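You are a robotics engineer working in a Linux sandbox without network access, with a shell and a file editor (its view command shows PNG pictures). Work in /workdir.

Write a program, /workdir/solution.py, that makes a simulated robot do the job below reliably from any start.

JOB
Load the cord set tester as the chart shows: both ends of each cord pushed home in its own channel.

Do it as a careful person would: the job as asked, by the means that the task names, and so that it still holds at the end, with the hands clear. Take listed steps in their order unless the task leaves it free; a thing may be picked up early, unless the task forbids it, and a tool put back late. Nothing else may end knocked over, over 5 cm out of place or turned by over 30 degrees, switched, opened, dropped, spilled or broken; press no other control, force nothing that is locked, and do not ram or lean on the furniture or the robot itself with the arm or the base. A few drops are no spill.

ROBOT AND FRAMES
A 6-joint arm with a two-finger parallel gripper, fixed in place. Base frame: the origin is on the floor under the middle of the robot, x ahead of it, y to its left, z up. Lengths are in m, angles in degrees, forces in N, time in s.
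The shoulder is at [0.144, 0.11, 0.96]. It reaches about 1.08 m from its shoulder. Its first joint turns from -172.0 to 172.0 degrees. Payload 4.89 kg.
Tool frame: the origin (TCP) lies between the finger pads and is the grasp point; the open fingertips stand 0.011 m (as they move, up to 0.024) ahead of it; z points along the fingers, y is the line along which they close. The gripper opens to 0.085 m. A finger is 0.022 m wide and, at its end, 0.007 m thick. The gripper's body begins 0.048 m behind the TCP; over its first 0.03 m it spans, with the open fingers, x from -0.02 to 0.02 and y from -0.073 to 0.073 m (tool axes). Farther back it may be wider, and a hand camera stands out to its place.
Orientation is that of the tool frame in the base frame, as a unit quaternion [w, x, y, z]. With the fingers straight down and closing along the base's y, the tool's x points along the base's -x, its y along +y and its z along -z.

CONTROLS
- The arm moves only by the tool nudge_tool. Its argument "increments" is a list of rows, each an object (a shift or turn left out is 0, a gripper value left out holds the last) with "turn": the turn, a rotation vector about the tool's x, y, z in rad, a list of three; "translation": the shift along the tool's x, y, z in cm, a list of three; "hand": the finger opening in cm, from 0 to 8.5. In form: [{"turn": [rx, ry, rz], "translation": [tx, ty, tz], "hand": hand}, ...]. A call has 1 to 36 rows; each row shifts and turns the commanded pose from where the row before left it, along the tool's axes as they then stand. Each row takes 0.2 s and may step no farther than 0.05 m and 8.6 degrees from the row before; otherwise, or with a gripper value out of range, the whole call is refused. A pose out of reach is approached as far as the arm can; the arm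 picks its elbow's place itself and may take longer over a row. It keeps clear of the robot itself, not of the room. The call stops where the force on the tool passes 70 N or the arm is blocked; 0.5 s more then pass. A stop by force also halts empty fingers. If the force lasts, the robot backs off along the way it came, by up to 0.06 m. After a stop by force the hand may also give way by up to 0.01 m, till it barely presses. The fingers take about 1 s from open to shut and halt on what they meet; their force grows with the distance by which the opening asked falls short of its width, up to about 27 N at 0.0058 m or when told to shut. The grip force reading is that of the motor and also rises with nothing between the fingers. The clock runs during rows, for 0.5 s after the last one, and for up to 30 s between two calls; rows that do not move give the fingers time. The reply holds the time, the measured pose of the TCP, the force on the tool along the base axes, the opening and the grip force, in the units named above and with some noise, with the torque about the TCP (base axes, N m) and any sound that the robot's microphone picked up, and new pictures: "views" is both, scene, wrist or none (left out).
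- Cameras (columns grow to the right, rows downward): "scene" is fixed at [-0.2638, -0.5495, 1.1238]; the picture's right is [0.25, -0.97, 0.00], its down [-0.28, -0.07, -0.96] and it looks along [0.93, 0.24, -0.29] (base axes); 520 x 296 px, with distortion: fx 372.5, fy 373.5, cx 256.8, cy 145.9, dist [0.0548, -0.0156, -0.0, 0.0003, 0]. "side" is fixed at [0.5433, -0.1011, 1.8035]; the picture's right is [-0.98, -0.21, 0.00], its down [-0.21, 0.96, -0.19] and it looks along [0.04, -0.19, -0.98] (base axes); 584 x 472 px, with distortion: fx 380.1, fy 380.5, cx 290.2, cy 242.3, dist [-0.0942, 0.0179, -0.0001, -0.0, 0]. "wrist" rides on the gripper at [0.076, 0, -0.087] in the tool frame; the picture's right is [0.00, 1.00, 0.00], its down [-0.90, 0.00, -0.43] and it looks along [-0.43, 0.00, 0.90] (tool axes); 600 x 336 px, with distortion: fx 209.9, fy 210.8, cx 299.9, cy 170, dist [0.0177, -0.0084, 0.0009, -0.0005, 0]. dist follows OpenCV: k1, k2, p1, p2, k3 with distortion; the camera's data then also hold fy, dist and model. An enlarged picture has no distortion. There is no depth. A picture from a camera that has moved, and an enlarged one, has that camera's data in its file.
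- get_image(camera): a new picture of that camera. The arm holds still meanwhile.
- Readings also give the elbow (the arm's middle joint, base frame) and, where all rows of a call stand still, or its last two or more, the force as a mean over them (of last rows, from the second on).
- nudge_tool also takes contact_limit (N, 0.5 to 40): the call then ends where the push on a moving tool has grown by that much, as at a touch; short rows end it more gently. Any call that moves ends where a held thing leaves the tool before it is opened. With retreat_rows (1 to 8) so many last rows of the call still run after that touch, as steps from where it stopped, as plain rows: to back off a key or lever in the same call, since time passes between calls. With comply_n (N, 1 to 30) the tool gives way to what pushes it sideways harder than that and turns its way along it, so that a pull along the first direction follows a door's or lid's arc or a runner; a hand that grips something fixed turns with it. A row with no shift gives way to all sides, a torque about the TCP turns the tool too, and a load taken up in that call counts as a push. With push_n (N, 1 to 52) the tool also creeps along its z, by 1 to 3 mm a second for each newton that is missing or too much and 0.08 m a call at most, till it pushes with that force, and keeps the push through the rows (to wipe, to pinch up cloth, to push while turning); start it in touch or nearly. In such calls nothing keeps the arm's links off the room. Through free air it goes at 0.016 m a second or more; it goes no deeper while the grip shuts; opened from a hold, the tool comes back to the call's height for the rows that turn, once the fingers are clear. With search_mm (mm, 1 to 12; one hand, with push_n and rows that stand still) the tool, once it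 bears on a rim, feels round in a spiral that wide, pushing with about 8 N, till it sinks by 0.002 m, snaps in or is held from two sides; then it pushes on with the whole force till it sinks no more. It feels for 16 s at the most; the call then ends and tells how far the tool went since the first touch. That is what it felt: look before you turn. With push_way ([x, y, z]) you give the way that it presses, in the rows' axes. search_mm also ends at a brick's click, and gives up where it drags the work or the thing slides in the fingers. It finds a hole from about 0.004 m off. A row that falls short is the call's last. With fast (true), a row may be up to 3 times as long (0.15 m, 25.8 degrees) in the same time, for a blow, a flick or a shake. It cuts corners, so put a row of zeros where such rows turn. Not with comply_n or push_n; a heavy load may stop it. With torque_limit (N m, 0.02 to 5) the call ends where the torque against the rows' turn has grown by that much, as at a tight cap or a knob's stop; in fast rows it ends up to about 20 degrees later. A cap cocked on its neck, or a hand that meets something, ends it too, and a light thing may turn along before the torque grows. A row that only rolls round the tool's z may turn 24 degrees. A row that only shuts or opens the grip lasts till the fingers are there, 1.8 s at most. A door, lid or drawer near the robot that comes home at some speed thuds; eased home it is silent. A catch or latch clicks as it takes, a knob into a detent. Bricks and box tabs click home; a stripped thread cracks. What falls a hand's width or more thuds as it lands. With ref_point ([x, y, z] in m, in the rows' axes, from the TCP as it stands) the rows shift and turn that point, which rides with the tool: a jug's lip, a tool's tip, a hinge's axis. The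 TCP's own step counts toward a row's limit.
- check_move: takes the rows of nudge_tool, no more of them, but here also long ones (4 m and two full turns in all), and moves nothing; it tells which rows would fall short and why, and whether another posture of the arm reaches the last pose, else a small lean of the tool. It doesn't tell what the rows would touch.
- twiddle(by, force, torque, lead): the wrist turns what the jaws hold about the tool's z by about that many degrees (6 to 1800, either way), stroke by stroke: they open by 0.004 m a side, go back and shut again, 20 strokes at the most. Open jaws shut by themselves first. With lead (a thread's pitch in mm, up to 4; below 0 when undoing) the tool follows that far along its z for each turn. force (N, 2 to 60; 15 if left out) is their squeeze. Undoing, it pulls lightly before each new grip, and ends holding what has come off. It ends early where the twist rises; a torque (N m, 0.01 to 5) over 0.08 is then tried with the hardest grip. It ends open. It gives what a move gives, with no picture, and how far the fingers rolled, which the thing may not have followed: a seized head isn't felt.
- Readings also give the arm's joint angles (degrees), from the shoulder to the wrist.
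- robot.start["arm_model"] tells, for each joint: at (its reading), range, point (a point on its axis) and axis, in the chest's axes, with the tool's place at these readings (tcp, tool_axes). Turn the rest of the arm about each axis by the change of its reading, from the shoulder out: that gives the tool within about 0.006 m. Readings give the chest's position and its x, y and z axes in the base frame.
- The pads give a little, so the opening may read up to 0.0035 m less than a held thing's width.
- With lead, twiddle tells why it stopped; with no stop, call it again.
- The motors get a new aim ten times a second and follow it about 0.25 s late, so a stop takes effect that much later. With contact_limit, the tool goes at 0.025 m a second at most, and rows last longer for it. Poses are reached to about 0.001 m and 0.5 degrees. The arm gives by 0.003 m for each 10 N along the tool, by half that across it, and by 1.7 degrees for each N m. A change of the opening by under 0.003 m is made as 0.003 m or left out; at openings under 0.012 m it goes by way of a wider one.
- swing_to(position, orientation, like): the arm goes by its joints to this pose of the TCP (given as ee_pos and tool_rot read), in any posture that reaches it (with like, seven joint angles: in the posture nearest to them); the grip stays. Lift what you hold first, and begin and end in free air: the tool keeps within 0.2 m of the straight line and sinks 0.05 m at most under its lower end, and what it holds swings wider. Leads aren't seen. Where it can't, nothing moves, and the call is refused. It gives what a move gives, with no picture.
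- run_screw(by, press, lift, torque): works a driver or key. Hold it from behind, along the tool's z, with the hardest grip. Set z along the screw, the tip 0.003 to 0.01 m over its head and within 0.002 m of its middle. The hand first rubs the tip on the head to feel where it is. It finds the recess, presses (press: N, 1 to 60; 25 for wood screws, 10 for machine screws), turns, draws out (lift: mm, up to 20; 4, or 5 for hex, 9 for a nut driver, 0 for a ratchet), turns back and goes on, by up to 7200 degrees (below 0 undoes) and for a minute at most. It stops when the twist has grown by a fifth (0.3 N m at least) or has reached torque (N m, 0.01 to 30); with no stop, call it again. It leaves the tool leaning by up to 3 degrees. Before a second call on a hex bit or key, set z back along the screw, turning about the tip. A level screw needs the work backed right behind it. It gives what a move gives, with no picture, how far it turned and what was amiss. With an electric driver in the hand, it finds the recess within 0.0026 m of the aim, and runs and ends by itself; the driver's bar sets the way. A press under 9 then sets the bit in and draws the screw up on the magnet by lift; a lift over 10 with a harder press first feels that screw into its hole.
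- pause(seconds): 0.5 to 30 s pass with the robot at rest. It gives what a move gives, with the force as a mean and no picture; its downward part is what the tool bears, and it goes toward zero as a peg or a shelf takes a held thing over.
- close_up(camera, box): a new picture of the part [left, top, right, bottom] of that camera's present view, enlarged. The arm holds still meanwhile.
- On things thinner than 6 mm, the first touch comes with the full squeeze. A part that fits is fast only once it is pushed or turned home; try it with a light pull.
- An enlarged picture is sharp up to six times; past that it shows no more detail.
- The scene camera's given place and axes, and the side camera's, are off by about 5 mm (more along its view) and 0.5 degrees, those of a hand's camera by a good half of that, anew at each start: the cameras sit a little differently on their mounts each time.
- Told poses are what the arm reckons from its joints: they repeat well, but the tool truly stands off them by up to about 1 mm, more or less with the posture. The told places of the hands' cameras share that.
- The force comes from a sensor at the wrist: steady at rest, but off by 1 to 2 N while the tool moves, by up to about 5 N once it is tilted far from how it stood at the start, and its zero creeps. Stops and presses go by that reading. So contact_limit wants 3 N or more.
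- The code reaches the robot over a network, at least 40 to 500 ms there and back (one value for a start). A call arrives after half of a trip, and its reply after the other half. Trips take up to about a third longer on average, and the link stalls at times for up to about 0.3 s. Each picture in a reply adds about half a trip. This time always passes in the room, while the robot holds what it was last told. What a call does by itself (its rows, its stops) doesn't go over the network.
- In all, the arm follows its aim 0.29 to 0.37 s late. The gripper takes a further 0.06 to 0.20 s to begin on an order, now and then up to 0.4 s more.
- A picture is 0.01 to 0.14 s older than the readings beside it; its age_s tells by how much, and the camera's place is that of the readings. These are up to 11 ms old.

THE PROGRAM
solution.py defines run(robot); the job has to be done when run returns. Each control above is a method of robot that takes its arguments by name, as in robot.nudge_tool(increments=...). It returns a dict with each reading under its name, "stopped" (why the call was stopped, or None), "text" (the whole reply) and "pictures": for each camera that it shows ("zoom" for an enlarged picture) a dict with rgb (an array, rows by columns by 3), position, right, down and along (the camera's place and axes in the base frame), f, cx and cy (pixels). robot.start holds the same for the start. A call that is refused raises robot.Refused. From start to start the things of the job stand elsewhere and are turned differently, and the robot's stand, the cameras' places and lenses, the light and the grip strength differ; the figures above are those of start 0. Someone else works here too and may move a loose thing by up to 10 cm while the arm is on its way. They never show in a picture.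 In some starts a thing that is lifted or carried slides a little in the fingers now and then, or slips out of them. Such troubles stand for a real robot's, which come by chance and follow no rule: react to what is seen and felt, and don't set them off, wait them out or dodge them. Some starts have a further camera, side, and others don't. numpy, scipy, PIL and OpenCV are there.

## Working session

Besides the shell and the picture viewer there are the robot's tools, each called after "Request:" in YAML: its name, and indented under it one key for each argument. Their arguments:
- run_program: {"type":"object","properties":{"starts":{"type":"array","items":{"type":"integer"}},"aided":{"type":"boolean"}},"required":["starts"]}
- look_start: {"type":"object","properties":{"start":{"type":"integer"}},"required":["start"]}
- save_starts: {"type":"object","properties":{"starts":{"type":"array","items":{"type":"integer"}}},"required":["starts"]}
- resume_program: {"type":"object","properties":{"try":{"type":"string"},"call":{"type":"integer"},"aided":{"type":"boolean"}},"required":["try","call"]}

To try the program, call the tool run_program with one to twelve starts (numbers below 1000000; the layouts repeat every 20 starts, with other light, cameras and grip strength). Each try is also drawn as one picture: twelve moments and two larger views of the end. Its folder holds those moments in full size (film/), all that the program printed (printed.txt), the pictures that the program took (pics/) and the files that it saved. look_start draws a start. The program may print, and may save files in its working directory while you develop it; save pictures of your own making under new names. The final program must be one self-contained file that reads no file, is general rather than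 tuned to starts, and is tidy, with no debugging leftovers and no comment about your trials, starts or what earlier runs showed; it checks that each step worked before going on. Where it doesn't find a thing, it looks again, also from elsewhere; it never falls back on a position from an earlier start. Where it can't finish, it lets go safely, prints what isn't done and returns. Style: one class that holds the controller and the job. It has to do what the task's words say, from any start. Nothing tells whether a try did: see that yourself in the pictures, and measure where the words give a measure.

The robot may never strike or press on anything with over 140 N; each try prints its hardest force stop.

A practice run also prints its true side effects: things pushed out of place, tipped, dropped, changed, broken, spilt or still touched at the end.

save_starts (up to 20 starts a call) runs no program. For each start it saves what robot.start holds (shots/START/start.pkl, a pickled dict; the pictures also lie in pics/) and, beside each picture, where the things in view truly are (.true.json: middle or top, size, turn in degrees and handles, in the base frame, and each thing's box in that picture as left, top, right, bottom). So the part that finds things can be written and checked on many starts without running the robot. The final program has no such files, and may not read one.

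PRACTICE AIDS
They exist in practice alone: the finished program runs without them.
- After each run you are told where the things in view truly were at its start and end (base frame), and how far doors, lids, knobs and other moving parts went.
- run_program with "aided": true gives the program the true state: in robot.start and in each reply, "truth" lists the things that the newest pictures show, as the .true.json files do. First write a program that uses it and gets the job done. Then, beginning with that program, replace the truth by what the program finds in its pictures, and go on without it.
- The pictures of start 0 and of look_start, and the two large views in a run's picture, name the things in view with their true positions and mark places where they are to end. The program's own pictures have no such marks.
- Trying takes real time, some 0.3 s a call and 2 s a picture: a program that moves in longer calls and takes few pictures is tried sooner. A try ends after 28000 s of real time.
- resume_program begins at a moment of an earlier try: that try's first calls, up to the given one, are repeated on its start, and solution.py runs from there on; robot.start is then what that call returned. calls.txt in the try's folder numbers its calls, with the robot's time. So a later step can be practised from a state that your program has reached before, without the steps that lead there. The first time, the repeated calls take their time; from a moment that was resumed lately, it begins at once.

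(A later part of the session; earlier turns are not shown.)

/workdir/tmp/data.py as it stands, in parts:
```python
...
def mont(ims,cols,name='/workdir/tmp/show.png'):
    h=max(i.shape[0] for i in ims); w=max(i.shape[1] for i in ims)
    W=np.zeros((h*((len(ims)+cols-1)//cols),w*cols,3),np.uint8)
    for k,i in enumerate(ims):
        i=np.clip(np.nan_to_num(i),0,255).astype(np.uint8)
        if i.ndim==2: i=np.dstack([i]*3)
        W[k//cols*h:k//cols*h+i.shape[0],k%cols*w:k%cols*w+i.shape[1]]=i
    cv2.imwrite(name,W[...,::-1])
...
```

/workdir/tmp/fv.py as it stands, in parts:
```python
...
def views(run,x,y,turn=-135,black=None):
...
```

```bash
cd /workdir/tmp && cat fv.py && cat > fseq.py <<'E'
from fv import *
R={'900':(.7,-.363),'905':(.665,-.399),'909':(.523,-.469),'911':(.665,-.328),'912':(.629,-.434),'913':(.559,-.505),'914':(.735,-.399),'919':(.594,-.469)}
for s,(x,y) in R.items():
    vs=views('042_start'+s,x,y)
    out=[]
    for k,v in vs.items():
        z=v.pos[2]; w=round(600*210/v.focal[0])
        t='S' if z>0.42 and w>300 else 'L' if abs(z-0.245)<0.012 and w>300 else 'c' if abs(z-0.217)<0.01 and w<185 else 'g' if z<0.115 and 180<w<200 else 'a' if z<0.14 and 180<w<200 else 's' if z<0.14 and w<180 else 'i' if w<180 and 160<w else '?'
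        out.append(t)
    print(s,''.join(out))
E
python3 fseq.py
```

```text
"""views of a final-build run in the tester's frame"""
from data import *
from solution import *
def views(run,x,y,turn=-135,black=None):
    d=glob.glob(f'/workdir/runs/{run}')[0]
    R=rotation(np.radians(turn)*UP)
    origin=np.array([x,y,0.74])-R@np.array([-0.028,-0.015,0])
    vs={}
    for f in sorted(glob.glob(d+'/pics/*zoom.png')):
        p=pic(f); pos=R.T@(p['position']-origin); ax=R.T@np.column_stack([p['right'],p['down'],p['along']])
        k=int(f.split('/')[-1][:3])
        vs[k]=SimpleNamespace(k=k,image=p['rgb'].astype(np.float32),focal=np.array([p['f'],p.get('fy',p['f'])]),centre=np.array([p['cx'],p['cy']]),pos=pos,axes=ax)
    return vs
table=SimpleNamespace(left=-0.56,right=0.53,front=-0.265)
900 ????????SSSLSSScSSScSSScLgasLgasSSScLgasLgasSSScLgasLgasSSScLgasLgasSSScLgasLgascccccccccc
905 ????????SSSLSSScSSScLgasLgasSSScSSScLgasLgasSSScLgasLgasSSScSSScLgasLgasSSScLgasLLgcciciSSScLgasLgascccccccccc
909 ????????SSSLSSSSSScSSScLgasLgasSSScLciciSSScLgasLgasSSScSSScLgasLgasSSScLgasLgasSSScLgasLgascccccccccc
911 ????????SSSLSSSSSScSSScSSScLgasLgasSSScLgasLgasSSScLgasLgasSSScLgasLgasSSScLgasLgascccccccccc
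912 ????????SSSLSSSSSScSSScSSScLgasLgasSSScLgasLgasSSScLgasLgasSSScLgasLgasSSScLgasLgascccccccccc
913 ????????SSSLSSSSSScSSScLgasLgasSSScSSScLgasLgasSSScLgasLgasSSScLgasLgasSSScLgasLgascccccccccc
914 ????????SSSLSSScSSScLgasLgasSSScLgasLgasSSScSSScLgaLgasLgasSSScLgasLgasSSScLgasLgascccccccccc
919 ????????SSSLSSSSSScSSScLgasLgasSSScSSScLgasLgasSSScLgasLgasSSScLgasLgasSSScLgasLgascccccccccc
```

```bash
cd /workdir/tmp && cat > fpick.py <<'E'
from fv import *
R={'905':((.665,-.399),range(80,85)),'909':((.523,-.469),range(35,38)),'914':((.735,-.399),range(48,54))}
ims=[]
for s,((x,y),idx) in R.items():
    vs=list(views('042_start'+s,x,y).values())
    for i in idx:
        im=cv2.resize(vs[i].image.astype(np.uint8),(400,224)); cv2.putText(im,f'{s}:{vs[i].k}',(3,18),0,0.6,(255,0,255),2); ims.append(im)
mont(ims,4)
E
python3 fpick.py
```

```text
(no output)
```

View /workdir/tmp/show.png

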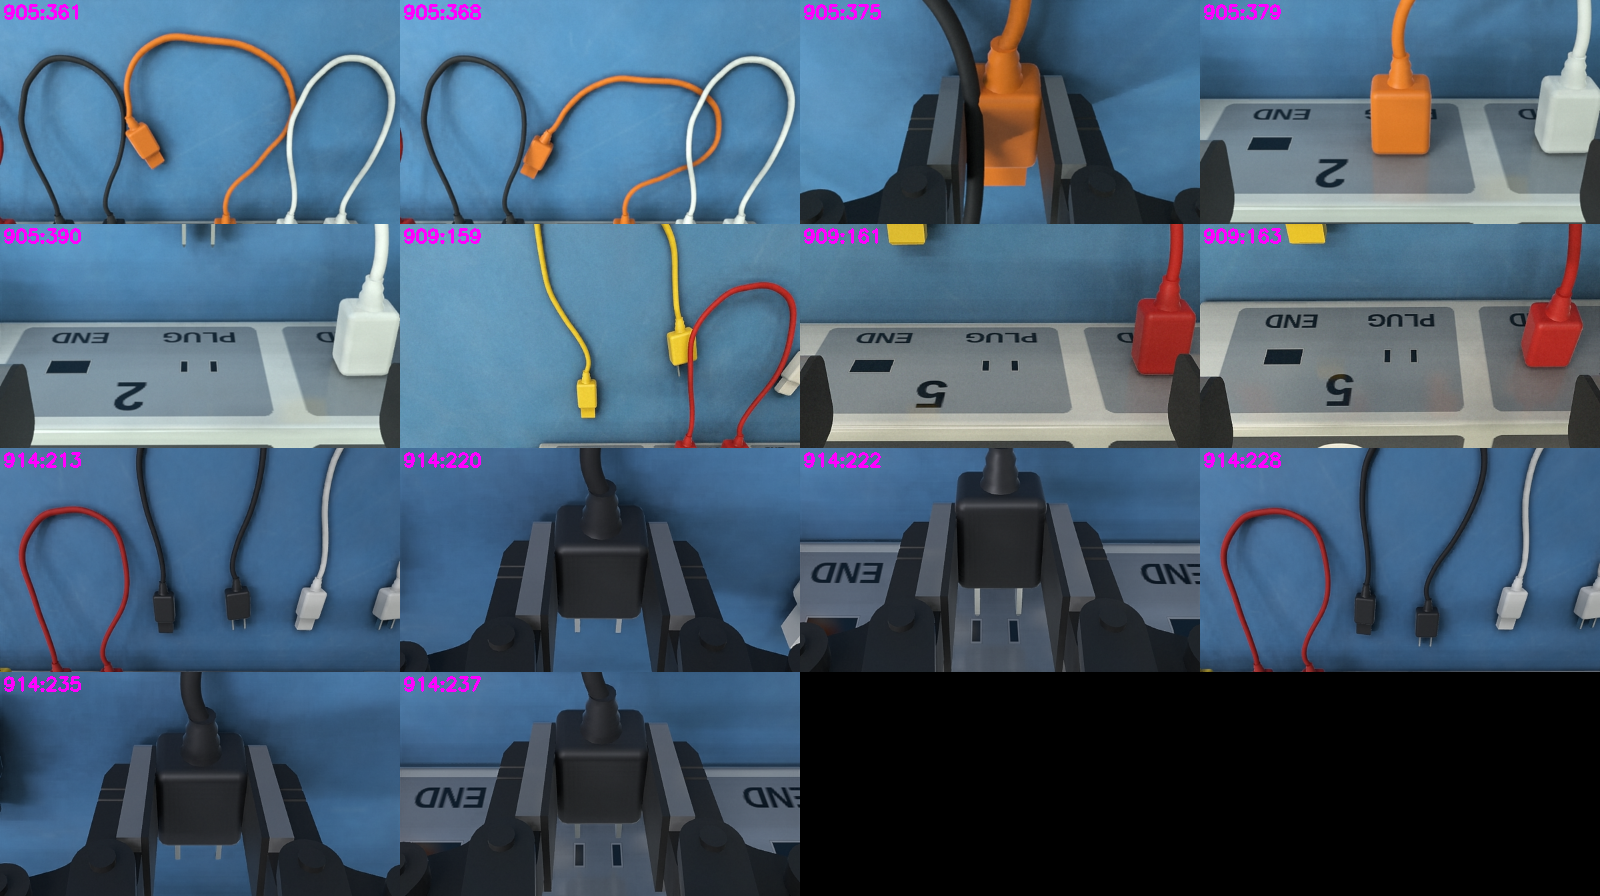

